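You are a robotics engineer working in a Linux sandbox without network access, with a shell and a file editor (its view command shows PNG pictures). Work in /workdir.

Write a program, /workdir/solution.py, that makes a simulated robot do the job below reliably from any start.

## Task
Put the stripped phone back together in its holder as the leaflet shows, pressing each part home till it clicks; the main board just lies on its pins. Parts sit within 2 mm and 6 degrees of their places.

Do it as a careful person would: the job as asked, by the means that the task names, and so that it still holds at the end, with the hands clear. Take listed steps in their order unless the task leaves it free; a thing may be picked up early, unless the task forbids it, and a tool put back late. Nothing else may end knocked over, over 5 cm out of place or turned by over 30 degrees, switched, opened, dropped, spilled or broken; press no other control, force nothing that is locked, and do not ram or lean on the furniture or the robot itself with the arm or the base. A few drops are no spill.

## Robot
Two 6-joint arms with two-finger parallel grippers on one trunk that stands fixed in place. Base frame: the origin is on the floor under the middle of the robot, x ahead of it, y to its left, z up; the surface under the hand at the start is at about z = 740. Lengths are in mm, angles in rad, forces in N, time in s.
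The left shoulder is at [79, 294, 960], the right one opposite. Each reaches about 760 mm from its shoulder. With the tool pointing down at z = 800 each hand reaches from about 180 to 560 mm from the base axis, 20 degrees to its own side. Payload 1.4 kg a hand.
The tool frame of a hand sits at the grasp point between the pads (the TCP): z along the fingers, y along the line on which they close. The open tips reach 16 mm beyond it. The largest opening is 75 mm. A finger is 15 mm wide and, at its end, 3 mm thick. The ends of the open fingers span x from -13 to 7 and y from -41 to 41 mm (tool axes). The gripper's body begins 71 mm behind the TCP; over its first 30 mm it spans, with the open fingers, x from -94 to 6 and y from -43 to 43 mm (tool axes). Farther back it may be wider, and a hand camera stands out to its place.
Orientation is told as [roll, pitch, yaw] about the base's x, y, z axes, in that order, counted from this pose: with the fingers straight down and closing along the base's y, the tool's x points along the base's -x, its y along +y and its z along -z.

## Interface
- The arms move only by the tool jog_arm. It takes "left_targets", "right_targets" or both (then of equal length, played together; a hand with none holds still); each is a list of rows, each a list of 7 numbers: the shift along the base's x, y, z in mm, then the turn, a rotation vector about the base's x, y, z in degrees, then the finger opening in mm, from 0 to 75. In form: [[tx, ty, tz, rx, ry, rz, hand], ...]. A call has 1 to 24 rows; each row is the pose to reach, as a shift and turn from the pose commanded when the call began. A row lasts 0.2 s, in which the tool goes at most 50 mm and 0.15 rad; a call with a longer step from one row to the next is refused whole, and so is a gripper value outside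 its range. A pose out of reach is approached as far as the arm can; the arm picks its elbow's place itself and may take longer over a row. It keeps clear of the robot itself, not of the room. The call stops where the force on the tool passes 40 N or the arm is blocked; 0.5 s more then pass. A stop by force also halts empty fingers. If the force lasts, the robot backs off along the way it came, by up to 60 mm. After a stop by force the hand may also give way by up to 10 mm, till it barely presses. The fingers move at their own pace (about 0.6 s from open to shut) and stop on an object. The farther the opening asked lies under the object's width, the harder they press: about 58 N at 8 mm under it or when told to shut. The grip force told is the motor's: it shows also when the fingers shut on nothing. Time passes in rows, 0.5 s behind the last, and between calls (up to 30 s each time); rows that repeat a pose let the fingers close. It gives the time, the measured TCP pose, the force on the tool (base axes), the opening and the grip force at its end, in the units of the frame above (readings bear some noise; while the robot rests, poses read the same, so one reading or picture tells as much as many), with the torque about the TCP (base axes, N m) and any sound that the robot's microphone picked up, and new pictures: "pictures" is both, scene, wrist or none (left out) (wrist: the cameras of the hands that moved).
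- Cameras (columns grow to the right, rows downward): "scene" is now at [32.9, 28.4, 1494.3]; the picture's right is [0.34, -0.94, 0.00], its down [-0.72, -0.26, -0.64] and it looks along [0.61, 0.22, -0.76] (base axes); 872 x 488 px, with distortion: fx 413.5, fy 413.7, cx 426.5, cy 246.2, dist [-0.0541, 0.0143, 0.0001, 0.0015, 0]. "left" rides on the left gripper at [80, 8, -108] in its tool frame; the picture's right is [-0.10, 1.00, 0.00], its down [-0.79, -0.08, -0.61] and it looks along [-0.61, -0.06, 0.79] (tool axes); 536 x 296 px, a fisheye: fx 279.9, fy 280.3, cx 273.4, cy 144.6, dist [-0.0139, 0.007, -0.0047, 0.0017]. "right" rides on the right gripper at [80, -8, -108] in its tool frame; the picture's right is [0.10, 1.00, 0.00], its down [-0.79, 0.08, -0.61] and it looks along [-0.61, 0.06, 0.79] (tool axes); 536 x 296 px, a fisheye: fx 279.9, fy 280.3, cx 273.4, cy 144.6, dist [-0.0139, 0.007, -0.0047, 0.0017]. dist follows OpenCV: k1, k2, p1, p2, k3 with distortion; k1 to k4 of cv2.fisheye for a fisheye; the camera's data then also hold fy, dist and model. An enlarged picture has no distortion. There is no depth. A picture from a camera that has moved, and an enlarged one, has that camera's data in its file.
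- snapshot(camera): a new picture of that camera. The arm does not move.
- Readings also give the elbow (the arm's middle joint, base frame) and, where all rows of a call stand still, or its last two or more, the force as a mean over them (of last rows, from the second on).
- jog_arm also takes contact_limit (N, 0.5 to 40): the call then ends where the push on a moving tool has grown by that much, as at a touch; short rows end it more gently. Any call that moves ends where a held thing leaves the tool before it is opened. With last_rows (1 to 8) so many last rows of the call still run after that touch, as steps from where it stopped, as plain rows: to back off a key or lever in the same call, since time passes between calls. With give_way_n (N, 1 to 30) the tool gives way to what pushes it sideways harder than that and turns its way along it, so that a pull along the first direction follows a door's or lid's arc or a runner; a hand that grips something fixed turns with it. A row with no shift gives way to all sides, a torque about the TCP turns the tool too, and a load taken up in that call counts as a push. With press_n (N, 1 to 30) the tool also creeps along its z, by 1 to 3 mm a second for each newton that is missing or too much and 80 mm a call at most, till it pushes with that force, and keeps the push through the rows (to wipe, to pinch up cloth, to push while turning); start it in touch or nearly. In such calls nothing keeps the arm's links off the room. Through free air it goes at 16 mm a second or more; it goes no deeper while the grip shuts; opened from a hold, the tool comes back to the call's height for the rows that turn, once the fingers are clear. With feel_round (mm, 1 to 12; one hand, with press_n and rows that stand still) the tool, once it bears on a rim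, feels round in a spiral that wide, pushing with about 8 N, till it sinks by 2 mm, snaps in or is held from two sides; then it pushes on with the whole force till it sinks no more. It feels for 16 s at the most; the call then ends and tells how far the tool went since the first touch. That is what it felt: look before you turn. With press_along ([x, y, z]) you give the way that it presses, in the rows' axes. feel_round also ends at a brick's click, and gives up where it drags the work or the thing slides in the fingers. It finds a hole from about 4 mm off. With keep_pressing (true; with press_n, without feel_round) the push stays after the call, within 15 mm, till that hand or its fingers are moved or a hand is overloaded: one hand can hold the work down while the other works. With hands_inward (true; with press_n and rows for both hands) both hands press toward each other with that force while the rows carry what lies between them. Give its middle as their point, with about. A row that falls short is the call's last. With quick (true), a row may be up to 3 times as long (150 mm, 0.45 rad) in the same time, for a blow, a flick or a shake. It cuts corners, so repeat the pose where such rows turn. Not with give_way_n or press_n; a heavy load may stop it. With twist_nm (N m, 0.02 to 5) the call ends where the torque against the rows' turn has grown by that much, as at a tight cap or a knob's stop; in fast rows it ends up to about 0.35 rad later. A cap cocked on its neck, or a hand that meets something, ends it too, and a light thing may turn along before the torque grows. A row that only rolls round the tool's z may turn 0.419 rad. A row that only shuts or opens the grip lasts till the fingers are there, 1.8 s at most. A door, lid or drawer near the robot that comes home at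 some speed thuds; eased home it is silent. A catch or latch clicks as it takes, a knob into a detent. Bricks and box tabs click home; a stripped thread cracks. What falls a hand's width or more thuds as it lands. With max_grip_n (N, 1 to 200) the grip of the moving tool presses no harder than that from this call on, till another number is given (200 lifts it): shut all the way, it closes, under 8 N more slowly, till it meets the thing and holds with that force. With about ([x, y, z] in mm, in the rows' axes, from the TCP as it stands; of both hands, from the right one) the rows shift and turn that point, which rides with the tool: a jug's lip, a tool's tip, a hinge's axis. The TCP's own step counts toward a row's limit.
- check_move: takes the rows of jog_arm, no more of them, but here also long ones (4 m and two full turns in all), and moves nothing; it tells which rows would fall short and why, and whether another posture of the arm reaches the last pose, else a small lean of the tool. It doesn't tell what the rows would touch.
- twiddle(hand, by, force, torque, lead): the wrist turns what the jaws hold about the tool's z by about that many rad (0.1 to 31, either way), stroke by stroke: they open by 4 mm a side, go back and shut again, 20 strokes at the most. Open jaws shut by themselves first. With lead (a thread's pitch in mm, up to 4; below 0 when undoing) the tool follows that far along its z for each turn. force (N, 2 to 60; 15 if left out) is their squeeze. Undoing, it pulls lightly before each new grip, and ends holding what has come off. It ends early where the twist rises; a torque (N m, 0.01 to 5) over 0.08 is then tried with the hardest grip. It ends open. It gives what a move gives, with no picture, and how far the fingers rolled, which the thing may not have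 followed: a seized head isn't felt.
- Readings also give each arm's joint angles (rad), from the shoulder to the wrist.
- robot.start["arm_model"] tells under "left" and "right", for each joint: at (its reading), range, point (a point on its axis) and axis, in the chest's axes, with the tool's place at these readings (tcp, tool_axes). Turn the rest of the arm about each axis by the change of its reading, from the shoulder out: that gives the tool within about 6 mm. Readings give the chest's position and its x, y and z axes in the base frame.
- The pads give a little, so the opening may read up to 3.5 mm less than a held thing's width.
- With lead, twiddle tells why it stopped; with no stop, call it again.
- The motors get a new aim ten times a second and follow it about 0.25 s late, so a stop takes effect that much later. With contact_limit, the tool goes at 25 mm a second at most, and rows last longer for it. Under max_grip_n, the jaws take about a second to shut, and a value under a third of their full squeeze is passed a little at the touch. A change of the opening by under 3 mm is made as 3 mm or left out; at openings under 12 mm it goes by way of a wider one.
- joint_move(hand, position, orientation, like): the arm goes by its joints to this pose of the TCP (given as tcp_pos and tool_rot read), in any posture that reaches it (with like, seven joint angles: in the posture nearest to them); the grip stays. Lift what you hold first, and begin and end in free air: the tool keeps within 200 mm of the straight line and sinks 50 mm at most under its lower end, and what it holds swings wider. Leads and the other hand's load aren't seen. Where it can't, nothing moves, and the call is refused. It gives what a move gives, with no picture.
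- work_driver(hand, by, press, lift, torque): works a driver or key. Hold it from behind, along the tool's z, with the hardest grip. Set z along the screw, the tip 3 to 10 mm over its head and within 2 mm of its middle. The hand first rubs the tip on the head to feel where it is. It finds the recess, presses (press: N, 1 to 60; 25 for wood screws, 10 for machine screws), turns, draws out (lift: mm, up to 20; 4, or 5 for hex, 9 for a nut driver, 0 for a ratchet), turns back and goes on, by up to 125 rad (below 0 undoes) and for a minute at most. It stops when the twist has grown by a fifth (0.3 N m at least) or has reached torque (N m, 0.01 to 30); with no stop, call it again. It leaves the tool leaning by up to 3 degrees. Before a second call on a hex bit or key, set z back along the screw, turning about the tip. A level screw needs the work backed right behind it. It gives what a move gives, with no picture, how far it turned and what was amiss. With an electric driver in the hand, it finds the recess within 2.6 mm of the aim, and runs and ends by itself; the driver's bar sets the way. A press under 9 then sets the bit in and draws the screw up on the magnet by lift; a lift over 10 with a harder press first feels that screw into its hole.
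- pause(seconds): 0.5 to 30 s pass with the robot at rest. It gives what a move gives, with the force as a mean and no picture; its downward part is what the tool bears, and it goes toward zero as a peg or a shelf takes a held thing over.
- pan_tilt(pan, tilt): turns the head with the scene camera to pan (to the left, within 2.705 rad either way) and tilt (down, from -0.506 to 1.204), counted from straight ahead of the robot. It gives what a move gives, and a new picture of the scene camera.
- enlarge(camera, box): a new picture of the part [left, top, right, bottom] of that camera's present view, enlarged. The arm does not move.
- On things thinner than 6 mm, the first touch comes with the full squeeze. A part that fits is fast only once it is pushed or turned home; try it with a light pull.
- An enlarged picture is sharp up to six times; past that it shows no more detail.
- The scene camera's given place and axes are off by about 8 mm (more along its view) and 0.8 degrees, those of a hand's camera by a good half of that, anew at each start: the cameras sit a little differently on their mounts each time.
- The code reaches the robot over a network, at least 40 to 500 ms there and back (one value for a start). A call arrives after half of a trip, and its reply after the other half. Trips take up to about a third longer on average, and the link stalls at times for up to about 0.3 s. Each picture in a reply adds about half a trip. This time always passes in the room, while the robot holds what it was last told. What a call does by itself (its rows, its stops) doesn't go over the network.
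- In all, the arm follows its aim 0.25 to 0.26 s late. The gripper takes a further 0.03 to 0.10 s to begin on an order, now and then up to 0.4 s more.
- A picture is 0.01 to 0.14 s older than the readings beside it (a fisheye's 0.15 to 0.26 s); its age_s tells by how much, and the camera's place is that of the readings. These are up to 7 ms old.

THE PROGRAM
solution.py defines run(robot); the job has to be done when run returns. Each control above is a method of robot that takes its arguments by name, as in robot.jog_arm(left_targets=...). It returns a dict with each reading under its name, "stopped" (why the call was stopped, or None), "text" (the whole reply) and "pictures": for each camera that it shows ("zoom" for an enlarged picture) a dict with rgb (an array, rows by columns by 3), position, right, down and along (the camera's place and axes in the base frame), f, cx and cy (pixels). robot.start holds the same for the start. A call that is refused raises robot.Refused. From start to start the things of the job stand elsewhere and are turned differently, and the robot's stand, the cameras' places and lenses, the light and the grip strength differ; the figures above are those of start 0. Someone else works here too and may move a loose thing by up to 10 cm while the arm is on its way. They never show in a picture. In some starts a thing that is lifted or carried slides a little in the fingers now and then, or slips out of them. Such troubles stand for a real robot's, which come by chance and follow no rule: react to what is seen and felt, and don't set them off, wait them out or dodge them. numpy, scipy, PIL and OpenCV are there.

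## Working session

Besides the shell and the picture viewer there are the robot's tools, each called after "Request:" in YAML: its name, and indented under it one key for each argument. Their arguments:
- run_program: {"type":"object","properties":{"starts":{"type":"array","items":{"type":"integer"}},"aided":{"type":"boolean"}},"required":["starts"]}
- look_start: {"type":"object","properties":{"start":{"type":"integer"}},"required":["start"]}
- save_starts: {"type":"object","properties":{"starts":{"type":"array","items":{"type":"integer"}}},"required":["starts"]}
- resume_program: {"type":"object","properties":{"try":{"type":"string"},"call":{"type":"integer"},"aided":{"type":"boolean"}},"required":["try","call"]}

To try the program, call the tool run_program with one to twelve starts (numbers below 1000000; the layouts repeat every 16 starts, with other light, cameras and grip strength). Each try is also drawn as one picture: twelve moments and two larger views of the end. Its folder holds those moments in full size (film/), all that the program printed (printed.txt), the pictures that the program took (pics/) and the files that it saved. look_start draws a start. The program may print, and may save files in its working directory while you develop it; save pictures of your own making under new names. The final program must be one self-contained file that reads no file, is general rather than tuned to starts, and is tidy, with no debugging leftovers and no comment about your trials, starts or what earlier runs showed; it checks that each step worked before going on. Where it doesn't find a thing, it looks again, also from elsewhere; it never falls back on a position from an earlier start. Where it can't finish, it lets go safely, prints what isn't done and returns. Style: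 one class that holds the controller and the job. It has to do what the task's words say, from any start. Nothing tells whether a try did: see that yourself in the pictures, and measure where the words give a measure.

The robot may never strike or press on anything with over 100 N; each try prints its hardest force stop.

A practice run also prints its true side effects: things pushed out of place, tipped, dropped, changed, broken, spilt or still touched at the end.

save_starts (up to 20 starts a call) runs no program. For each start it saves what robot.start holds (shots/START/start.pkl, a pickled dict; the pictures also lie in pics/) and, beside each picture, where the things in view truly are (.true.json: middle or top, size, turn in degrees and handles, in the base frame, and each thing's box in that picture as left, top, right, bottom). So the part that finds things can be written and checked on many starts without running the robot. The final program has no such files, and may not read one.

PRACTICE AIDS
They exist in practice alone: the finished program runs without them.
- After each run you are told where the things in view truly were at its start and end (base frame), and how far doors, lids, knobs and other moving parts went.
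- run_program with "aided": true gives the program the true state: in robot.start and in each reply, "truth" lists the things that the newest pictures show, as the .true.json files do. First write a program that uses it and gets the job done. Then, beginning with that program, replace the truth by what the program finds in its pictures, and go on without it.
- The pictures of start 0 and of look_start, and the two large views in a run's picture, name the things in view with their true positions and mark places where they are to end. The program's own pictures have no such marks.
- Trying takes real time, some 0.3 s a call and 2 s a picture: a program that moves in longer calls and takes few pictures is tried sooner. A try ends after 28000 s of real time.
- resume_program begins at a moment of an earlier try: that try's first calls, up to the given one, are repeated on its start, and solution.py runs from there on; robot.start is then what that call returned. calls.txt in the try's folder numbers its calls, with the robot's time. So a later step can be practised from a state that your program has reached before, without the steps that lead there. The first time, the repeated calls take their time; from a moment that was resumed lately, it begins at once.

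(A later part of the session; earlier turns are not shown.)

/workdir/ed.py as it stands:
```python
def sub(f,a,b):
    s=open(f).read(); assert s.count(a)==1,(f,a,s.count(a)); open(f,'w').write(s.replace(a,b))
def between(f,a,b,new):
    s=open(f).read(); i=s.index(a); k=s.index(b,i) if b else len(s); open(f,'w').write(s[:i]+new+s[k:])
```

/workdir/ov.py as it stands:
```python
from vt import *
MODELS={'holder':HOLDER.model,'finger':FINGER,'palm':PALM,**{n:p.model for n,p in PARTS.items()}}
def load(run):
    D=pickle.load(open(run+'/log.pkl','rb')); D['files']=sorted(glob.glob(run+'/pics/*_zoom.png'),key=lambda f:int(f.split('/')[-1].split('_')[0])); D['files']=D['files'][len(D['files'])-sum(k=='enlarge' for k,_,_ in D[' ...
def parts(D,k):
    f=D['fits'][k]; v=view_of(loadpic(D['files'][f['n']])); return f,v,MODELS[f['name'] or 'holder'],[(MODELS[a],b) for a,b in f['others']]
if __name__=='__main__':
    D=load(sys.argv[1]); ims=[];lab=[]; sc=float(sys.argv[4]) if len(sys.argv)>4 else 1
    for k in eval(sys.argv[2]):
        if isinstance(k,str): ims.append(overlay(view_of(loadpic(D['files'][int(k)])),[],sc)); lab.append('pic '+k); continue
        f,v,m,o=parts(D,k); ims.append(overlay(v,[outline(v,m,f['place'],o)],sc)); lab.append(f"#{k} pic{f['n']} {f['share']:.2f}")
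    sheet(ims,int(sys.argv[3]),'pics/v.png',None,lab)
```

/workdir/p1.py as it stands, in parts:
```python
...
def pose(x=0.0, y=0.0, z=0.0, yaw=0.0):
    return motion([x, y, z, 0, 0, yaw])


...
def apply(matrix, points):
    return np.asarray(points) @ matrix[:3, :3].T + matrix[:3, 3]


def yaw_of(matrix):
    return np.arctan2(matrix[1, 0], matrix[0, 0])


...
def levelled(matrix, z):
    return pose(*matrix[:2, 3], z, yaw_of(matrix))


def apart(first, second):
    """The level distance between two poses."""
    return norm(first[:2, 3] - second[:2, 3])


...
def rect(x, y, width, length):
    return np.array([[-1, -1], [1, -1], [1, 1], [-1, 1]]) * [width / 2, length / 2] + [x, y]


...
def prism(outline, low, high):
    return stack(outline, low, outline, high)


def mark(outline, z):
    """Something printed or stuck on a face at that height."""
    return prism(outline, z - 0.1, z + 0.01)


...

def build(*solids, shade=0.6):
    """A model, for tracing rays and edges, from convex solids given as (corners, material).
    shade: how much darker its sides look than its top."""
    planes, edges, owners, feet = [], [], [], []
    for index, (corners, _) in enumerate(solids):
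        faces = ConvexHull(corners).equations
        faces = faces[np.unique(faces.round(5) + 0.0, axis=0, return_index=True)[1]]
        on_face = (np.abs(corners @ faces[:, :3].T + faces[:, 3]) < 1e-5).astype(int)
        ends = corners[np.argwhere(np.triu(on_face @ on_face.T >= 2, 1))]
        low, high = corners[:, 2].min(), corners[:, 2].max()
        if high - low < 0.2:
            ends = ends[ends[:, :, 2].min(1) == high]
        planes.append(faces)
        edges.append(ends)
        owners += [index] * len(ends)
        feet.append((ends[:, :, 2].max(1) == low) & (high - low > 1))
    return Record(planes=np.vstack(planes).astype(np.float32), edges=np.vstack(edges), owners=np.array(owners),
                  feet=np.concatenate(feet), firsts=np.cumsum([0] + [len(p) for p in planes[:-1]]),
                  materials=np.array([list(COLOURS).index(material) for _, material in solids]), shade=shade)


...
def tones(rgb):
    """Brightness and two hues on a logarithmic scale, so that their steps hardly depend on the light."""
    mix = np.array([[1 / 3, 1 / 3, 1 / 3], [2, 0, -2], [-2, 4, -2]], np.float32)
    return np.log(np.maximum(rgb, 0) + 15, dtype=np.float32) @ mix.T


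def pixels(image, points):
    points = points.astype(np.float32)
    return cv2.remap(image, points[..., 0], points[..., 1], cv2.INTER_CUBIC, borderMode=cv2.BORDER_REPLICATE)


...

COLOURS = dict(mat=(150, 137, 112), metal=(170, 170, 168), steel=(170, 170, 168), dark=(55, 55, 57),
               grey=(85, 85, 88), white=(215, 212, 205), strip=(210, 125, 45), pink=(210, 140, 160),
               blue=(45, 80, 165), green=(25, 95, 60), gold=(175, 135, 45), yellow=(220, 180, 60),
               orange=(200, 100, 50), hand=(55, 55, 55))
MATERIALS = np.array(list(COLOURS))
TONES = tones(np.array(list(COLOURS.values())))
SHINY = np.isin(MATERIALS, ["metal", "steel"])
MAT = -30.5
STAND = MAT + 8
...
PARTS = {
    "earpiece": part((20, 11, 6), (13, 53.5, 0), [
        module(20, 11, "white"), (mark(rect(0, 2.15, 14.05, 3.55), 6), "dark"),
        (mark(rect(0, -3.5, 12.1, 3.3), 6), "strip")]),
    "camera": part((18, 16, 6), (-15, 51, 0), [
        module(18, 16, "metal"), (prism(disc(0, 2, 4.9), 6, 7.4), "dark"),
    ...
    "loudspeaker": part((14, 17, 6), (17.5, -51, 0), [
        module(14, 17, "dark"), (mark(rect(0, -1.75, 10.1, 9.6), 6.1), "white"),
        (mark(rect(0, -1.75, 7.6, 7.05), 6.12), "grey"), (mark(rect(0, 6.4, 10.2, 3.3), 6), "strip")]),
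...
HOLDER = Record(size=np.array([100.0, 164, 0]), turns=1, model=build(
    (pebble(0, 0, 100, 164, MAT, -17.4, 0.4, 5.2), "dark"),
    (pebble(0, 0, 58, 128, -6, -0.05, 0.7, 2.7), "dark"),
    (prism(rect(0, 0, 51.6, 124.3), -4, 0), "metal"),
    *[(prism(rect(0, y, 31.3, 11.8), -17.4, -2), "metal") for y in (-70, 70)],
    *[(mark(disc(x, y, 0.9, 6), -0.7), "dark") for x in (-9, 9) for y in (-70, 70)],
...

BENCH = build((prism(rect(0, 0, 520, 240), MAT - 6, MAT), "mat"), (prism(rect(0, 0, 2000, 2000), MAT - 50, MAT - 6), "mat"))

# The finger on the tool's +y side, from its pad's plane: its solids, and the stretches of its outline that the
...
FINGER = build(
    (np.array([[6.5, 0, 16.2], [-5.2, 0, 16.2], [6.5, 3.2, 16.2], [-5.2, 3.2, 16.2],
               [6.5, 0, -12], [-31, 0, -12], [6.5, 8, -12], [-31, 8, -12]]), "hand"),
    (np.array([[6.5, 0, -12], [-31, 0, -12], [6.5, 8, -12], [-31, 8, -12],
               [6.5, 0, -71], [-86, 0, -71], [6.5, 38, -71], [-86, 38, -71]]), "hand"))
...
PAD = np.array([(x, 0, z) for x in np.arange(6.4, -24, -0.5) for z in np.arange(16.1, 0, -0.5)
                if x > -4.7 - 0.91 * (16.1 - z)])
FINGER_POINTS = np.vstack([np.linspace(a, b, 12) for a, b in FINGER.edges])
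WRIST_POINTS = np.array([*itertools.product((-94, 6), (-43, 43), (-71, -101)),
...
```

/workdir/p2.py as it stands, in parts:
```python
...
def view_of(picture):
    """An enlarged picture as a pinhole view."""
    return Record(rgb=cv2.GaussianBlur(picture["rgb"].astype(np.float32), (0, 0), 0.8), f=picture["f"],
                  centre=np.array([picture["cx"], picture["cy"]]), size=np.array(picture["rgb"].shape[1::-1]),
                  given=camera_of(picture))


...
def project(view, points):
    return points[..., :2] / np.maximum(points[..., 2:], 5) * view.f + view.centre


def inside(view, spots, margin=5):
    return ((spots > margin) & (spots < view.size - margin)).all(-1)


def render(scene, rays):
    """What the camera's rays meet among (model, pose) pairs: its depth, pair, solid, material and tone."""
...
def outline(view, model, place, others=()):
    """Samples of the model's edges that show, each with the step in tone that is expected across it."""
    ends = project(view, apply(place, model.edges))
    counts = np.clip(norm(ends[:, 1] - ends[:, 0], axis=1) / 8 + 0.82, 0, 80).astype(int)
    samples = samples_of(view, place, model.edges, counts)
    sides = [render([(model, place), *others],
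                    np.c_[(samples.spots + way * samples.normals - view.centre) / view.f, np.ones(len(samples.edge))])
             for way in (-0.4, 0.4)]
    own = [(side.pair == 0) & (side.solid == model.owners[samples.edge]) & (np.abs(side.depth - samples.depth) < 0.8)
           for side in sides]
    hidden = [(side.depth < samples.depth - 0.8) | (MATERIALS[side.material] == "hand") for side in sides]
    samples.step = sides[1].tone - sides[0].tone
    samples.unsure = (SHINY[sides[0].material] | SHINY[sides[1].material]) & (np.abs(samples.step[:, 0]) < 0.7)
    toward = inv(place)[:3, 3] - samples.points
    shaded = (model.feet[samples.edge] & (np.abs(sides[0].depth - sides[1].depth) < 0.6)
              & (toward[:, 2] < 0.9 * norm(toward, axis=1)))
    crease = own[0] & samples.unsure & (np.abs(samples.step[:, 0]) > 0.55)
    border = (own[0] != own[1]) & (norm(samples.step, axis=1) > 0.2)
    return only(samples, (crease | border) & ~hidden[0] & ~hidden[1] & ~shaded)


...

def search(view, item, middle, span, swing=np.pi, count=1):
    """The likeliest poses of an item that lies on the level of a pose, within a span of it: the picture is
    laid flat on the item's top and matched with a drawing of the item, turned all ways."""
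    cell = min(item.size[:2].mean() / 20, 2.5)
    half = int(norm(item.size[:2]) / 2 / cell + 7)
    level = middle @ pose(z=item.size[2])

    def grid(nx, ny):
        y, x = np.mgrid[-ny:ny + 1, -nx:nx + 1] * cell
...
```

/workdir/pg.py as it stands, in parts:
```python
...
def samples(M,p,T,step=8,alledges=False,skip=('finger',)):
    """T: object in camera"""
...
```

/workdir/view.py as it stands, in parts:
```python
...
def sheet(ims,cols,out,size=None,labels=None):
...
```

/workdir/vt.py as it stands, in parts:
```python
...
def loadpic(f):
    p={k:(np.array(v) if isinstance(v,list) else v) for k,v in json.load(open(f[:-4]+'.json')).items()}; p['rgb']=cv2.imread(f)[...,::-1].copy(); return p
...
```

```bash
cd /workdir && cat > cl.py <<'E'
# tones per material in the overviews, relative to the mat
from ov import *
import collections
NAMES={'main board':'main board','shield':'processor shield','camera':'camera unit','earpiece':'earpiece unit','charging port':'charging port unit','loudspeaker':'loudspeaker unit','motor':'vibration motor','battery':'slim battery','back cover':'back cover'}
def truth(D,call):
    T={}
    for k,kw,r in D['log'][:call]:
        for t in r.get('truth') or []: T[t['name']]=t
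    return T
def true_places(T):
    fr=T['clamped phone frame']['centre'] if 'clamped phone frame' in T else None
    F=pose(530.3,fr[1] if fr else -25,776.5,-np.pi/2)
    return {n:inv(F)@pose(*T[m]['centre'][:2],T[m]['foot_top_z'][0],np.radians(T[m]['yaw'])) for n,m in NAMES.items() if m in T}
def overviews(pattern):
    for run in sorted(sum((glob.glob('runs/'+p) for p in pattern),[])):
        D=load(run); f=D['fits'][0]; T=truth(D,f['call'])
        if len(T)<9: continue
        P=true_places(T)
        if abs(P['motor'][0,3]+105)>20: P={n:pose(x=-50)@p for n,p in P.items()}
        yield run,D,view_of(loadpic(D['files'][0])),f['place'],P
if __name__=='__main__':
    A=collections.defaultdict(list)
    for run,D,v,H,P in overviews(['022_*','024_*','025_*']):
        scene=[(PARTS[n].model,H@p) for n,p in P.items()]+[(HOLDER.model,H),(BENCH,H)]
        y,x=np.mgrid[140:420:1.5,60:820:1.5]; rays=np.c_[(np.c_[x.ravel(),y.ravel()]-v.centre)/v.f,np.ones(x.size)]
        met=render(scene,rays); seen=tones(pixels(v.rgb,np.dstack([x,y]))).reshape(-1,3)
        key=(met.pair*1000+met.material*10+(met.shade>0.3)).reshape(x.shape).astype(np.float32)
        core=(cv2.erode(key,np.ones((3,3)))==cv2.dilate(key,np.ones((3,3)))).ravel()
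        mat=(met.pair==10)&(met.solid==0); cast=np.median(seen[mat],0)-TONES[0]
        A['cast'].append(cast); A['mat sd'].append(seen[mat&core].std(0))
        A['table'].append(np.median(seen[(met.pair==10)&(met.solid==1)],0)-cast)
        for k in np.unique(key.ravel()[core]):
            s=core&(key.ravel()==k); k=int(k)
            if s.sum()>3 and 0<=k<10000: A[(list(P)+['holder'])[k//1000],MATERIALS[k%1000//10],k%10].append(np.median(seen[s]-met.tone[s],0)-cast)
    for k,a in A.items():
        if len(a)>8: print(*([k] if isinstance(k,str) else k),len(a),np.mean(a,0),np.std(a,0),np.min(a,0)[0].round(2),np.max(a,0)[0].round(2))
    print(TONES[0])
E
python3 cl.py
```

```text
cast 28 [-0.03  0.09  0.04] [0.08 0.14 0.05] -0.17 0.12
mat sd 28 [0.14 0.05 0.03] [0.01 0.   0.  ] 0.12 0.17
table 28 [5.02 0.16 0.09] [0.04 0.01 0.01] 4.93 5.1
main board dark 0 28 [0.03 0.17 0.1 ] [0.08 0.04 0.02] -0.15 0.16
main board white 0 28 [-0.01  0.11  0.07] [0.04 0.02 0.02] -0.07 0.13
main board green 0 28 [ 0.27  0.9  -1.27] [0.06 0.11 0.18] 0.13 0.36
shield metal 0 28 [0.32 0.03 0.03] [0.1  0.13 0.07] 0.0 0.43
camera metal 0 28 [0.27 0.04 0.02] [0.1  0.1  0.05] -0.06 0.4
camera metal 1 28 [-0.09  0.54  0.18] [0.06 0.03 0.02] -0.18 0.05
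earpiece white 0 9 [0.04 0.08 0.02] [0.02 0.07 0.02] -0.01 0.07
earpiece white 1 28 [0.26 0.17 0.05] [0.11 0.05 0.02] 0.13 0.46
charging port metal 0 28 [ 0.38 -0.09 -0.05] [0.08 0.12 0.05] 0.16 0.54
charging port blue 0 28 [0.46 1.39 0.06] [0.12 0.24 0.03] 0.14 0.61
loudspeaker grey 0 28 [0.05 0.09 0.04] [0.04 0.02 0.01] -0.02 0.13
motor dark 0 28 [0.1 0.3 0.1] [0.05 0.08 0.03] 0.0 0.19
battery dark 0 28 [0.38 0.1  0.05] [0.11 0.05 0.01] 0.12 0.55
battery dark 1 28 [0.24 0.27 0.11] [0.08 0.06 0.02] 0.14 0.4
battery white 0 28 [-0.23 -0.03 -0.04] [0.04 0.03 0.02] -0.33 -0.16
back cover dark 0 28 [-0.11 -0.2  -0.2 ] [0.08 0.07 0.05] -0.25 0.11
back cover orange 0 28 [ 0.01 -0.28  0.06] [0.03 0.12 0.06] -0.03 0.14
back cover orange 1 28 [ 0.12 -0.19  0.11] [0.12 0.09 0.04] -0.02 0.38
holder metal 0 28 [ 0.19 -0.04 -0.02] [0.13 0.07 0.02] -0.17 0.33
holder steel 0 28 [ 0.16 -0.04 -0.02] [0.12 0.07 0.02] -0.17 0.29
holder dark 0 28 [0.34 0.13 0.05] [0.11 0.06 0.01] 0.08 0.51
holder strip 0 26 [ 0.35 -1.72 -0.63] [0.1  0.3  0.13] 0.06 0.46
holder pink 0 28 [ 0.04 -0.02  0.28] [0.03 0.01 0.02] -0.0 0.1
[4.99 0.52 0.2 ]
```

```bash
cd /workdir && cat > cl2.py <<'E'
# tones per material in the wrist views, relative to the model's
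from ov import *
import collections
A=collections.defaultdict(list)
for run in sorted(glob.glob('runs/024_*')):
    D=load(run); ks=[k for k,f in enumerate(D['fits']) if f['name'] and f['share']>=0.85]; c=collections.Counter()
    for k in ks:
        f=D['fits'][k]; alone=not any(g['n']==f['n'] and not g['name'] for g in D['fits']); c[f['name'],alone]+=1
        if c[f['name'],alone]>1: continue
        f,v,m,o=parts(D,k); H=o[0][1]; scene=[(m,f['place'])]+o+[(BENCH,H)]
        y,x=np.mgrid[5:530:5.,5:530:5.]; rays=np.c_[(np.c_[x.ravel(),y.ravel()]-v.centre)/v.f,np.ones(x.size)]
        met=render(scene,rays); seen=tones(pixels(v.rgb,np.dstack([x,y]))).reshape(-1,3)
        key=(np.minimum(met.pair,1)*1000+met.material*10+(met.shade>0.3)).reshape(x.shape).astype(np.float32)
        core=(cv2.erode(key,np.ones((3,3)))==cv2.dilate(key,np.ones((3,3)))).ravel()
        for k in np.unique(key.ravel()[core]):
            s=core&(key.ravel()==k); k=int(k)
            if s.sum()>5 and k>=0: A[f['name'] if k<1000 else '-',MATERIALS[k%1000//10],k%10].append(np.median(seen[s]-met.tone[s],0))
for k,a in sorted(A.items()):
    if len(a)>3: print(*k,len(a),np.mean(a,0),np.std(a,0),np.min(a,0)[0].round(2),np.max(a,0)[0].round(2))
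E
python3 cl2.py
```

```text
- blue 0 13 [0.04 0.44 0.2 ] [0.24 0.17 0.07] -0.6 0.26
- blue 1 7 [0.11 0.58 0.25] [0.13 0.3  0.07] -0.13 0.28
- dark 0 39 [0.17 0.22 0.08] [0.25 0.1  0.02] -0.43 0.61
- dark 1 6 [0.28 0.74 0.04] [0.33 0.89 0.06] -0.08 0.88
- gold 1 6 [-0.52 -0.54 -0.41] [0.17 0.05 0.09] -0.75 -0.28
- green 0 5 [ 0.77  1.27 -2.24] [0.24 0.12 0.26] 0.31 0.98
- green 1 4 [ 0.88  0.85 -1.29] [0.16 0.19 0.24] 0.71 1.11
- hand 1 78 [0.59 0.28 0.07] [0.18 0.13 0.03] 0.22 0.93
- mat 0 76 [-0.06  0.09  0.03] [0.14 0.09 0.03] -0.41 0.27
- mat 1 37 [ 1.24 -0.27 -0.09] [0.17 0.09 0.03] 0.74 1.59
- metal 0 39 [-0.21  0.12  0.01] [0.39 0.17 0.08] -1.31 0.31
- orange 0 6 [ 0.05 -0.51 -0.02] [0.12 0.2  0.05] -0.13 0.21
- orange 1 7 [ 0.11 -0.21  0.1 ] [0.15 0.24 0.05] -0.08 0.39
- pink 0 13 [-0.14  0.06  0.29] [0.16 0.09 0.03] -0.47 0.07
- steel 0 13 [0.02 0.06 0.02] [0.14 0.09 0.02] -0.33 0.16
- strip 0 31 [-0.13  0.02  0.23] [0.38 1.11 0.73] -0.77 0.59
- white 0 8 [-0.11  0.13  0.06] [0.25 0.1  0.02] -0.67 0.14
- white 1 11 [0.13 0.13 0.07] [0.27 0.09 0.02] -0.26 0.61
back cover orange 0 6 [ 0.04 -0.57 -0.03] [0.13 0.43 0.11] -0.11 0.21
back cover orange 1 6 [0.3  0.05 0.18] [0.16 0.18 0.06] 0.11 0.51
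battery dark 0 5 [0.23 0.17 0.07] [0.05 0.12 0.01] 0.15 0.29
battery dark 1 5 [0.33 0.21 0.09] [0.14 0.16 0.06] 0.06 0.41
battery white 0 5 [-0.29  0.04 -0.01] [0.11 0.09 0.01] -0.49 -0.19
battery yellow 0 4 [ 0.18 -1.2  -1.  ] [0.07 0.24 0.19] 0.1 0.29
camera blue 0 6 [-0.03  1.82 -0.11] [0.16 0.1  0.14] -0.27 0.17
camera dark 0 10 [0.45 0.22 0.09] [0.14 0.09 0.03] 0.26 0.67
camera metal 0 10 [0.09 0.23 0.05] [0.18 0.09 0.04] -0.16 0.35
camera metal 1 10 [0.3  0.36 0.12] [0.18 0.24 0.06] 0.07 0.61
camera strip 0 8 [-0.12 -0.34 -0.1 ] [0.11 0.31 0.16] -0.32 0.01
charging port blue 0 11 [-0.05  0.84  0.13] [0.28 0.43 0.07] -0.38 0.49
charging port blue 1 10 [0.24 0.82 0.22] [0.17 0.53 0.11] -0.14 0.54
charging port metal 0 11 [-0.38  0.18  0.04] [0.46 0.13 0.05] -1.28 0.38
charging port strip 0 11 [-0.17 -0.27  0.12] [0.37 0.79 0.44] -0.85 0.55
earpiece dark 0 12 [-0.05  0.15  0.06] [0.16 0.09 0.03] -0.34 0.18
earpiece strip 0 12 [ 0.09 -1.   -0.28] [0.2  0.56 0.23] -0.2 0.39
earpiece white 0 12 [-0.19  0.16  0.04] [0.2  0.09 0.03] -0.52 0.09
earpiece white 1 12 [0.36 0.16 0.07] [0.16 0.1  0.03] 0.08 0.66
loudspeaker dark 0 7 [-0.18  0.18  0.09] [0.22 0.08 0.01] -0.49 0.27
loudspeaker dark 1 8 [0.37 0.34 0.13] [0.27 0.14 0.04] -0.26 0.73
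loudspeaker grey 0 8 [-0.23  0.17  0.06] [0.21 0.1  0.02] -0.58 0.16
loudspeaker strip 0 8 [-0.52  0.58  0.55] [0.24 0.5  0.34] -0.97 -0.01
loudspeaker white 0 7 [-0.82  0.15  0.04] [0.28 0.08 0.03] -1.26 -0.29
main board dark 0 8 [0.52 0.27 0.09] [0.26 0.1  0.02] 0.17 0.92
main board green 0 8 [ 0.58  1.31 -2.14] [0.13 0.14 0.17] 0.47 0.81
main board white 0 8 [-0.08  0.2   0.07] [0.1  0.1  0.02] -0.21 0.09
motor dark 0 12 [-0.35  0.23  0.09] [0.28 0.08 0.02] -0.74 -0.06
motor gold 0 12 [-0.47 -0.17 -0.16] [0.21 0.09 0.04] -0.85 -0.19
motor gold 1 7 [ 0.27 -0.65 -0.62] [0.14 0.48 0.29] 0.01 0.41
shield metal 0 8 [0.09 0.3  0.13] [0.24 0.2  0.1 ] -0.37 0.38
shield metal 1 8 [0.24 0.44 0.2 ] [0.27 0.26 0.07] -0.18 0.78
```

```bash
cd /workdir && python3 - <<'E'
exec(open('p1.py').read())
mix = np.array([[1 / 3, 1 / 3, 1 / 3], [2, 0, -2], [-2, 4, -2]])
for n,d in dict(blue=(.2,.9,.08),green=(.45,1.0,-1.65),dark=(.18,.08,.03),strip=(0,-.6,-.15),gold=(-.1,-.35,-.3),orange=(.05,-.35,0),yellow=(.15,-1.1,-.9),pink=(-.05,0,.28),white=(-.03,.07,.03)).items():
    print(n,(np.exp(solve(mix,tones(np.array(COLOURS[n]))+d))-15).round())
print((np.exp(solve(mix,[5.02,.16,.09]))-15).round())
E
cat ed.py
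```

```text
blue [ 76. 103. 159.]
green [ 77. 116.  90.]
dark [70. 69. 69.]
strip [181. 122.  56.]
gold [147. 114.  46.]
orange [192. 106.  60.]
yellow [209. 180. 109.]
pink [194. 139. 148.]
white [212. 206. 194.]
[141. 139. 129.]
def sub(f,a,b):
    s=open(f).read(); assert s.count(a)==1,(f,a,s.count(a)); open(f,'w').write(s.replace(a,b))
def between(f,a,b,new):
    s=open(f).read(); i=s.index(a); k=s.index(b,i) if b else len(s); open(f,'w').write(s[:i]+new+s[k:])
```

```bash
cd /workdir && python3 - <<'E'
from ed import *
between('p1.py','COLOURS = dict(','MATERIALS =','''COLOURS = dict(mat=(150, 137, 112), table=(141, 139, 129), metal=(170, 170, 168), steel=(170, 170, 168),
               dark=(66, 65, 65), grey=(85, 85, 88), white=(212, 206, 194), strip=(190, 122, 52), pink=(200, 140, 152),
               blue=(70, 100, 160), green=(65, 112, 82), gold=(160, 124, 46), yellow=(212, 180, 90),
               orange=(194, 104, 57), hand=(70, 69, 68))
''')
sub('p1.py','''(mark(rect(0, -1.75, 10.1, 9.6), 6.1), "white")''','''(mark(rect(0, -1.75, 10.1, 9.6), 6.1), "metal")''')
sub('p1.py','''BENCH = build((prism(rect(0, 0, 520, 240), MAT - 6, MAT), "mat"), (prism(rect(0, 0, 2000, 2000), MAT - 50, MAT - 6), "mat"))''',
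'''BENCH = build((prism(rect(0, 0, 520, 240), MAT - 6, MAT), "mat"),
              (prism(rect(0, 0, 2000, 2000), MAT - 50, MAT - 6), "table"), shade=0)''')
sub('p1.py','''(prism(rect(0, 0, 51.6, 124.3), -4, 0), "metal"),''','''(prism(rect(0, 0, 51.6, 120.4), -4, 0), "metal"),
    *[(mark(rect(*gap), 0), "dark") for gap in ((17.5, -40.75, 16.6, 1.5), (-9.75, -52, 1.5, 16))],''')
sub('p1.py','''materials=np.array([list(COLOURS).index(material) for _, material in solids]), shade=shade)''','''materials=np.array([list(COLOURS).index(material) for _, material in solids]), shade=shade,
                  solids=solids)


def joined(scene):
    """One model from (model, pose) pairs."""
    return build(*[(apply(place, corners), material) for model, place in scene for corners, material in model.solids],
                 shade=0)''')
sub('p1.py','''if x > -4.7 - 0.91 * (16.1 - z)])''','''if x > min(-8.2, -4.7 - 0.91 * (16.1 - z))])''')
sub('p1.py','''FINGER_POINTS = np.vstack([np.linspace(a, b, 12) for a, b in FINGER.edges])''','''FINGER_POINTS = np.vstack([np.linspace(a, b, 12) for a, b in FINGER.edges] + [[[-8.2, 0, 16.2], [-8.2, 3.2, 16.2]]])''')
sub('p2.py','''def search(view, item,''','''def evidence(view, model, place, others):
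    """How much better the picture's colours are explained with the model at that place than without, from -1 to 1."""
    spots = project(view, apply(place, model.edges.reshape(-1, 3)))
    margin = 0.2 * np.ptp(spots, axis=0)
    grid = np.dstack(np.meshgrid(*np.linspace(spots.min(0) - margin, spots.max(0) + margin, 40).T))
    shown = inside(view, grid).ravel()
    seen = tones(pixels(view.rgb, grid)).reshape(-1, 3)[shown]
    rays = rays_of(view, grid.reshape(-1, 2)[shown])
    there, absent = render([(model, place), *others], rays), render(others, rays)
    own = there.pair == 0
    around = ~own & ~SHINY[there.material]
    if own.sum() < 100:
        return -1.0
    if around.sum() > 100:
        seen = seen - np.clip(np.median((seen - there.tone)[around], axis=0), -0.25, 0.25)

    def agreement(met):
        width = np.c_[0.3 + 0.2 * SHINY[met.material] + 0.3 * met.shade, 0.2 + 0.3 * np.abs(met.tone[:, 1:])]
        return np.exp(-0.5 * (((seen - met.tone) / width) ** 2).sum(1))[own]

    weights = np.bincount(there.material[own])[there.material[own]] ** -0.5
    return np.average(agreement(there) - agreement(absent), weights=weights)


def search(view, item,''')
sub('p2.py','''def inside(view''','''def rays_of(view, spots):
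    return np.c_[(spots - view.centre) / view.f, np.ones(len(spots))]


def inside(view''')
sub('p2.py','''    sides = [render([(model, place), *others],
                    np.c_[(samples.spots + way * samples.normals - view.centre) / view.f, np.ones(len(samples.edge))])
             for way in (-0.4, 0.4)]''','''    sides = [render([(model, place), *others], rays_of(view, samples.spots + way * samples.normals))
             for way in (-0.4, 0.4)]''')
E
cat > dt.py <<'E'
from cl import *
import collections
bad=0
for run,D,v,H,P in overviews(sys.argv[1:]):
    out=[]
    for n in PARTS:
        lv=MAT if n=='back cover' else STAND
        C=search(v,PARTS[n],H@pose(z=lv),(290,150),count=8); rows=[]
        for s,p in C:
            e=evidence(v,PARTS[n].model,p,[(HOLDER.model,H),(BENCH,H)]); q=inv(H)@p
            ok=apart(q,P[n])<6; dy=np.degrees(yaw_of(inv(P[n])@q)); dy=(dy+90)%180-90 if n=='shield' else 0 if n=='motor' else dy
            rows.append((ok and abs(dy)<15,s,e,ok,dy))
        t=[r for r in rows if r[0]]; f=[r for r in rows if not r[3]]
        b=max(f,key=lambda r:r[1]*(0.3+r[2]))
        out.append(f"{n[:4]} "+(f"{t[0][1]:.2f}/{t[0][2]:.2f}" if t else 'NONE '+str([round(r[4]) for r in rows if r[3]]))+f" v {b[1]:.2f}/{b[2]:.2f}")
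    print(run[5:],' | '.join(out),flush=True)
E
time python3 dt.py '024_*' '025_start3[2-5]'
```

```text
024_start16 earp 0.76/0.14 v 0.54/0.02 | came 0.75/0.03 v 0.39/0.04 | char 0.81/0.26 v 0.47/-0.03 | moto 0.74/0.25 v 0.26/0.01 | loud 0.82/0.26 v 0.47/-0.06 | main 0.82/0.51 v 0.33/-0.10 | shie 0.75/0.19 v 0.52/0.10 | batt 0.79/0.35 v 0.30/-0.14 | back 0.91/0.73 v 0.53/0.36
024_start17 earp 0.49/0.12 v 0.49/0.02 | came 0.71/0.04 v 0.38/0.12 | char 0.73/0.23 v 0.40/-0.06 | moto 0.69/0.22 v 0.25/0.08 | loud 0.69/0.14 v 0.40/-0.01 | main 0.80/0.52 v 0.32/-0.12 | shie 0.84/0.41 v 0.52/0.10 | batt 0.69/0.02 v 0.42/-0.18 | back 0.90/0.65 v 0.49/0.36
024_start20 earp 0.62/0.03 v 0.37/0.14 | came 0.72/0.02 v 0.40/0.15 | char 0.69/0.14 v 0.41/-0.05 | moto 0.60/0.17 v 0.26/0.09 | loud 0.59/0.10 v 0.42/-0.04 | main 0.81/0.47 v 0.32/-0.11 | shie 0.84/0.27 v 0.51/0.11 | batt 0.76/0.17 v 0.30/-0.06 | back 0.91/0.72 v 0.49/0.37
024_start24 earp 0.47/0.17 v 0.51/0.00 | came 0.71/0.03 v 0.42/0.14 | char 0.68/0.22 v 0.39/0.08 | moto 0.64/0.17 v 0.30/0.05 | loud 0.56/0.11 v 0.37/-0.04 | main 0.81/0.46 v 0.31/-0.13 | shie 0.83/0.37 v 0.52/0.18 | batt 0.77/0.18 v 0.39/-0.19 | back 0.81/0.65 v 0.52/0.31
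024_start26 earp 0.53/0.08 v 0.49/0.04 | came 0.72/0.07 v 0.39/0.10 | char 0.67/0.16 v 0.32/0.07 | moto 0.57/0.16 v 0.28/0.07 | loud 0.55/0.15 v 0.39/-0.00 | main 0.79/0.48 v 0.34/-0.09 | shie 0.84/0.37 v 0.49/0.14 | batt 0.66/-0.08 v 0.43/-0.11 | back 0.80/0.58 v 0.47/0.30
024_start29 earp 0.75/0.12 v 0.54/0.01 | came 0.76/0.04 v 0.53/-0.03 | char 0.80/0.24 v 0.46/-0.00 | moto 0.71/0.21 v 0.29/0.07 | loud 0.80/0.28 v 0.46/-0.07 | main 0.82/0.52 v 0.34/-0.10 | shie 0.79/0.33 v 0.55/0.09 | batt 0.81/0.35 v 0.30/-0.08 | back 0.91/0.70 v 0.53/0.36
024_start30 earp 0.76/0.05 v 0.49/0.03 | came 0.74/0.12 v 0.39/0.12 | char 0.80/0.25 v 0.39/0.07 | moto 0.62/0.24 v 0.31/0.08 | loud 0.66/0.22 v 0.51/-0.07 | main 0.83/0.57 v 0.35/-0.08 | shie 0.82/0.42 v 0.53/0.19 | batt 0.82/0.34 v 0.30/-0.08 | back 0.90/0.72 v 0.54/0.43
024_start31 earp 0.57/0.17 v 0.54/0.03 | came 0.75/0.08 v 0.43/0.18 | char 0.73/0.19 v 0.39/-0.02 | moto 0.58/0.19 v 0.28/0.08 | loud 0.74/0.24 v 0.40/-0.06 | main 0.82/0.51 v 0.32/-0.09 | shie 0.79/0.32 v 0.53/0.13 | batt 0.80/0.29 v 0.33/-0.07 | back 0.91/0.63 v 0.55/0.39
025_start32 earp 0.67/0.10 v 0.51/0.05 | came 0.72/0.07 v 0.39/0.11 | char 0.76/0.23 v 0.40/-0.05 | moto 0.64/0.24 v 0.29/0.10 | loud 0.66/0.19 v 0.44/-0.03 | main 0.81/0.51 v 0.33/-0.08 | shie 0.79/0.30 v 0.53/0.05 | batt 0.75/0.10 v 0.31/-0.09 | back 0.90/0.80 v 0.52/0.44
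025_start33 earp 0.63/0.08 v 0.48/0.03 | came 0.72/0.03 v 0.40/0.11 | char 0.75/0.23 v 0.40/-0.08 | moto 0.64/0.16 v 0.28/0.07 | loud 0.62/0.06 v 0.45/-0.02 | main 0.81/0.47 v 0.33/-0.14 | shie 0.83/0.46 v 0.52/0.17 | batt 0.75/0.10 v 0.42/-0.13 | back 0.91/0.68 v 0.49/0.34
025_start34 earp 0.81/0.14 v 0.52/0.06 | came 0.76/0.16 v 0.48/0.01 | char 0.84/0.29 v 0.47/0.01 | moto 0.72/0.29 v 0.27/0.08 | loud 0.77/0.35 v 0.39/0.04 | main 0.86/0.49 v 0.33/-0.11 | shie 0.79/0.50 v 0.51/0.35 | batt 0.82/0.45 v 0.32/-0.13 | back 0.92/0.79 v 0.54/0.39
025_start35 earp 0.50/0.10 v 0.38/0.07 | came 0.68/0.05 v 0.39/0.11 | char 0.71/0.19 v 0.40/-0.11 | moto 0.66/0.18 v 0.26/0.07 | loud 0.57/0.14 v 0.41/-0.02 | main 0.82/0.49 v 0.33/-0.07 | shie 0.85/0.41 v 0.51/0.19 | batt 0.68/-0.03 v 0.43/-0.14 | back 0.90/0.54 v 0.49/0.22
real	2m35.726s
user	2m56.529s
sys	0m0.736s
```

```bash
cd /workdir && cat > dv.py <<'E'
from cl import *
ims=[]
mix = np.array([[1 / 3, 1 / 3, 1 / 3], [2, 0, -2], [-2, 4, -2]])
for run,D,v,H,P in overviews(sys.argv[1:]):
    row=[];row2=[]
    for n in ['earpiece','camera','charging port','motor','loudspeaker','battery']:
        s,p=search(v,PARTS[n],H@levelled(P[n],STAND),(10,10),0.4)[0]
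        c=project(v,apply(p,[0,0,3])); w=norm(PARTS[n].size[:2])*1.0
        g=np.dstack(np.meshgrid(*np.linspace(c-w,c+w,200).T))
        row.append(pixels(v.rgb,g).clip(0,255).astype(np.uint8))
        m=render([(PARTS[n].model,p),(BENCH,H)],rays_of(v,g.reshape(-1,2))); row2.append((np.exp(m.tone@inv(mix).T)-15).reshape(200,200,3).clip(0,255).astype(np.uint8))
    ims+=row
ims+=row2
sheet(ims,6,'pics/v.png')
E
python3 dv.py 024_start24 024_start29 024_start17
```

```text
(no output)
```

View /workdir/pics/v.png

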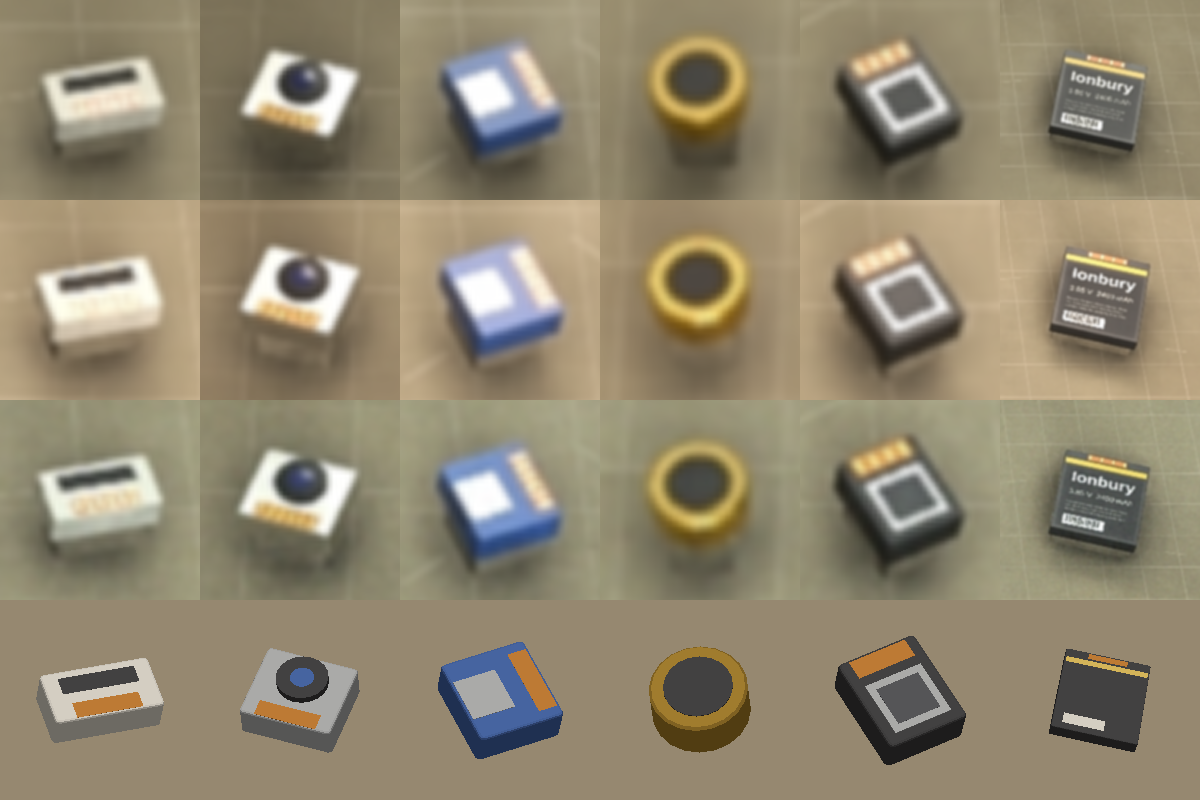

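```bash
cd /workdir && python3 - <<'E'
from ov import *
ims=[]
for r in ('025_start35','025_start40'):
    D=load('runs/'+r); ims+=[loadpic(f)['rgb'] for f in D['files'][1:3]]; print(loadpic(D['files'][1])['f'])
sheet(ims,2,'pics/v.png')
E
```

```text
1945.2
1949.7
```

View /workdir/pics/v.png

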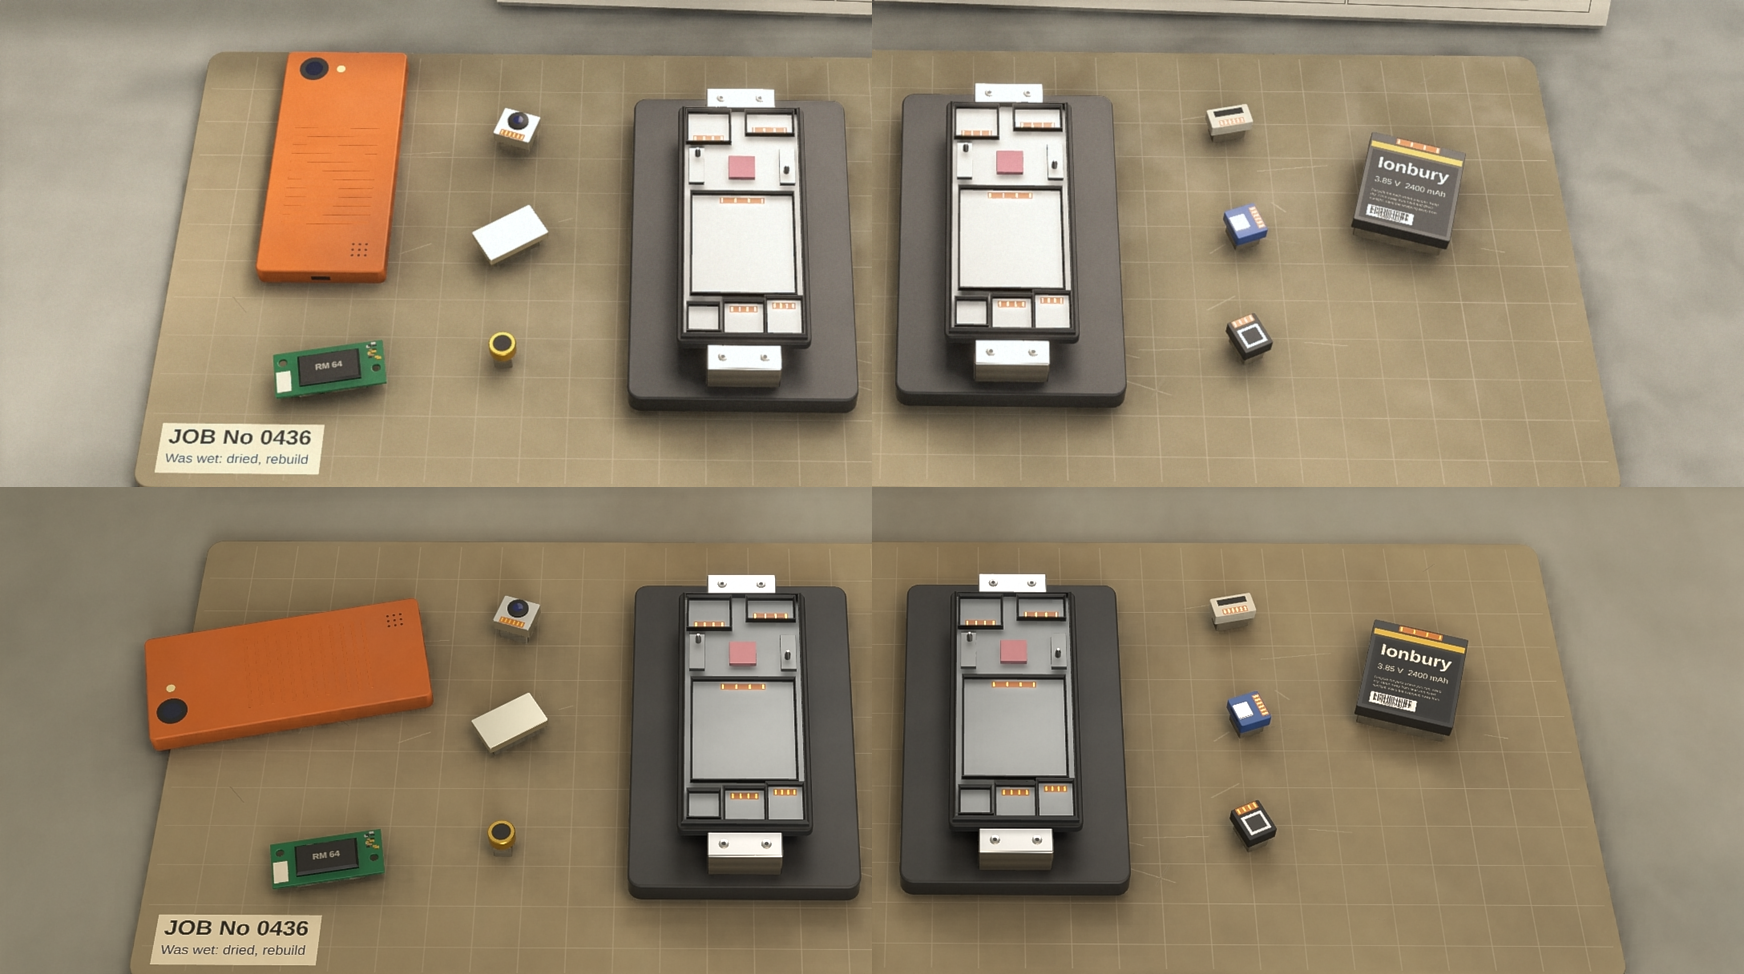

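```bash
cd /workdir && python3 - <<'E'
from ed import *
between('p2.py','def evidence(','def search(','''def evidence(view, model, place, others):
    """How well the model at that place explains what the other things leave unexplained there, up to 1."""
    spots = project(view, apply(place, model.edges.reshape(-1, 3)))
    margin = 0.2 * np.ptp(spots, axis=0)
    grid = np.dstack(np.meshgrid(*np.linspace(spots.min(0) - margin, spots.max(0) + margin, 40).T))
    shown = inside(view, grid).ravel()
    rays = rays_of(view, grid.reshape(-1, 2)[shown])
    there, absent = render([(model, place), *others], rays), render(others, rays)
    own = there.pair == 0
    if own.sum() < 100 or own.all():
        return 0.0
    seen = tones(pixels(view.rgb, grid)).reshape(-1, 3)[shown]
    seen -= np.clip(np.median((seen - there.tone)[~own], axis=0), -0.3, 0.3)
    for met in (there, absent):
        for material in np.flatnonzero(SHINY):
            shiny = (met.material == material) & (met.shade < 0.2)
            if shiny.any():
                met.tone[shiny, 0] += np.clip(np.median((seen - met.tone)[shiny, 0]), -0.5, 0.4)
    misfits = [np.tanh((((seen - met.tone) * [1, 0.7, 0.7]) ** 2).sum(1) / 0.6) for met in (there, absent)]
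    return 1 - (misfits[0].mean() + 0.02) / (misfits[1].mean() + 0.02)


def mosaic(view, tiles):
    """A view, magnified and overlaid with closer ones from the same place."""
    zoom = tiles[0].f / view.f
    rgb = cv2.resize(view.rgb, None, fx=zoom, fy=zoom)
    whole = Record(rgb=rgb, f=tiles[0].f, centre=(view.centre + 0.5) * zoom - 0.5, size=np.array(rgb.shape[1::-1]),
                   given=view.given)
    for tile in tiles:
        ratio = whole.f / tile.f
        cv2.warpAffine(tile.rgb, np.c_[ratio * np.eye(2), whole.centre - ratio * tile.centre], tuple(whole.size),
                       rgb, borderMode=cv2.BORDER_TRANSPARENT)
    return whole


''')
sub('p1.py','def build(*solids, shade=0.6):','def build(*solids, shade=0.4):')
sub('p2.py','crease = own[0] & samples.unsure & (np.abs(samples.step[:, 0]) > 0.55)','crease = own[0] & samples.unsure & (np.abs(samples.step[:, 0]) > 0.37)')
E
cat > dt.py <<'E'
from cl import *
import collections
for run,D,v,H,P in overviews(sys.argv[1:]):
    out=[]
    if '025' in run: v=mosaic(v,[view_of(loadpic(f)) for f in D['files'][1:3]])
    for n in PARTS:
        if n in ('back cover','main board'): continue
        lv=MAT if n=='back cover' else STAND
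        C=search(v,PARTS[n],H@pose(z=lv),(290,150),count=8); rows=[]
        for s,p in C:
            e=evidence(v,PARTS[n].model,p,[(HOLDER.model,H),(BENCH,H)]); q=inv(H)@p
            ok=apart(q,P[n])<6; dy=np.degrees(yaw_of(inv(P[n])@q)); dy=(dy+90)%180-90 if n=='shield' else 0 if n=='motor' else dy
            rows.append((ok and abs(dy)<15,s,e,ok,dy,q))
        t=[r for r in rows if r[0]]; f=[r for r in rows if not r[3]]
        b=max(f,key=lambda r:r[1]+r[2])
        near=min(P,key=lambda m:apart(P[m],b[5])); near=near[:2] if apart(P[near],b[5])<25 else 'H' if abs(b[5][0,3])<55 else '?'
        out.append(f"{n[:4]} "+(f"{t[0][1]:.2f}/{t[0][2]:.2f}" if t else 'NONE '+str([round(r[4]) for r in rows if r[3]]))+f" v {b[1]:.2f}/{b[2]:.2f}{near}")
    print(run[9:],' | '.join(out).replace('0.','.'),flush=True)
E
(python3 dt.py '025_start3[2-7]' > /tmp/a1 &  python3 dt.py '025_start3[89]' '025_start4*' '024_start17' '024_start24' > /tmp/a2; wait); cat /tmp/a1 /tmp/a2
```

```text
start32 earp .71/.19 v .53/.10ca | came .75/.31 v .42/.07ch | char .81/.24 v .41/-.10ch | moto .82/.34 v .24/.04? | loud .68/.28 v .46/-.01ch | shie .80/.61 v .49/.10ba | batt .75/.02 v .31/.00H
start33 earp .68/.13 v .53/.06ca | came .76/.25 v .39/.02ch | char .79/.11 v .42/-.19ch | moto .73/.12 v .28/-.00? | loud .66/.16 v .47/-.04ch | shie .83/.61 v .49/.17ba | batt .76/.07 v .30/.05H
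start34 earp .87/.22 v .55/.12ca | came .79/.39 v .46/.10ba | char .88/.45 v .40/-.11? | moto .84/.33 v .23/.02? | loud .80/.49 v .56/.00ch | shie .79/.60 v .55/.19ba | batt .83/.61 v .32/.11ba
start35 earp .57/.22 v .47/.04ca | came .72/.25 v .38/.06? | char .74/.15 v .40/-.18? | moto .76/.15 v .27/.05? | loud .57/.20 v .40/-.02ch | shie .85/.65 v .49/.17? | batt .68/-.23 v .40/-.06H
start36 earp .68/.26 v .53/.10ca | came .78/.37 v .41/.03? | char .76/.23 v .35/.00H | moto .78/.30 v .23/.05? | loud .75/.30 v .43/.00H | shie .80/.66 v .49/.13ba | batt .76/.11 v .30/.00H
start37 earp .85/.09 v .56/.05ca | came .82/.26 v .53/.01ch | char .87/.39 v .42/-.04ch | moto .89/.42 v .27/-.01? | loud .82/.40 v .55/-.01ch | shie .73/.32 v .49/.17ba | batt .81/.49 v .30/.00H
start17 earp .51/.18 v .48/.07ca | came .70/.25 v .42/.00H | char .73/.11 v .32/.00H | moto .70/.08 v .25/.02? | loud .68/.11 v .42/.00H | shie .87/.65 v .48/.11ba | batt .69/-.30 v .32/.00H
start24 earp NONE [-177] v .49/.07ca | came .69/.22 v .44/.06? | char .68/.12 v .40/-.02? | moto .64/.02 v .30/.03? | loud .54/.17 v .38/.00H | shie .87/.73 v .49/.17ba | batt .77/.11 v .29/.00H
start38 earp .74/.23 v .55/.11ca | came .78/.31 v .43/.06ba | char .80/.31 v .37/.00H | moto .82/.30 v .27/.04? | loud .75/.28 v .44/.00H | shie .81/.68 v .55/.17ba | batt .80/.36 v .34/-.01ba
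start39 earp .57/.24 v .53/.09ca | came .75/.30 v .39/.07ch | char .77/.26 v .41/-.12? | moto .82/.29 v .27/.06? | loud .78/.25 v .44/.00H | shie .80/.59 v .50/.11ba | batt .73/.10 v .31/.00H
start40 earp .78/.22 v .54/.11ca | came .79/.38 v .43/.11ba | char .84/.41 v .41/.02ch | moto .84/.33 v .25/.07? | loud .83/.42 v .51/-.02ch | shie .80/.65 v .52/.21ba | batt .82/.49 v .37/.07ba
start41 earp .73/.19 v .47/.04ca | came .73/.28 v .40/.05ch | char .81/.19 v .41/-.17ch | moto .65/-.04 v .29/-.05? | loud .67/.21 v .46/-.03ch | shie .83/.66 v .50/.18ba | batt .77/.11 v .33/.00H
start42 earp .75/.15 v .51/.06ca | came .76/.29 v .43/.01ch | char .84/.24 v .41/-.13ch | moto .78/.25 v .25/-.02? | loud .70/.25 v .48/-.03ch | shie .81/.59 v .50/.18ba | batt .80/.34 v .33/.00H
start43 earp .66/.16 v .51/.06ca | came .78/.29 v .38/.06ch | char .75/.15 v .41/-.15ch | moto .74/.18 v .28/.04? | loud .61/.18 v .43/-.02ch | shie .84/.62 v .48/.15ba | batt .73/-.01 v .40/-.06H
```

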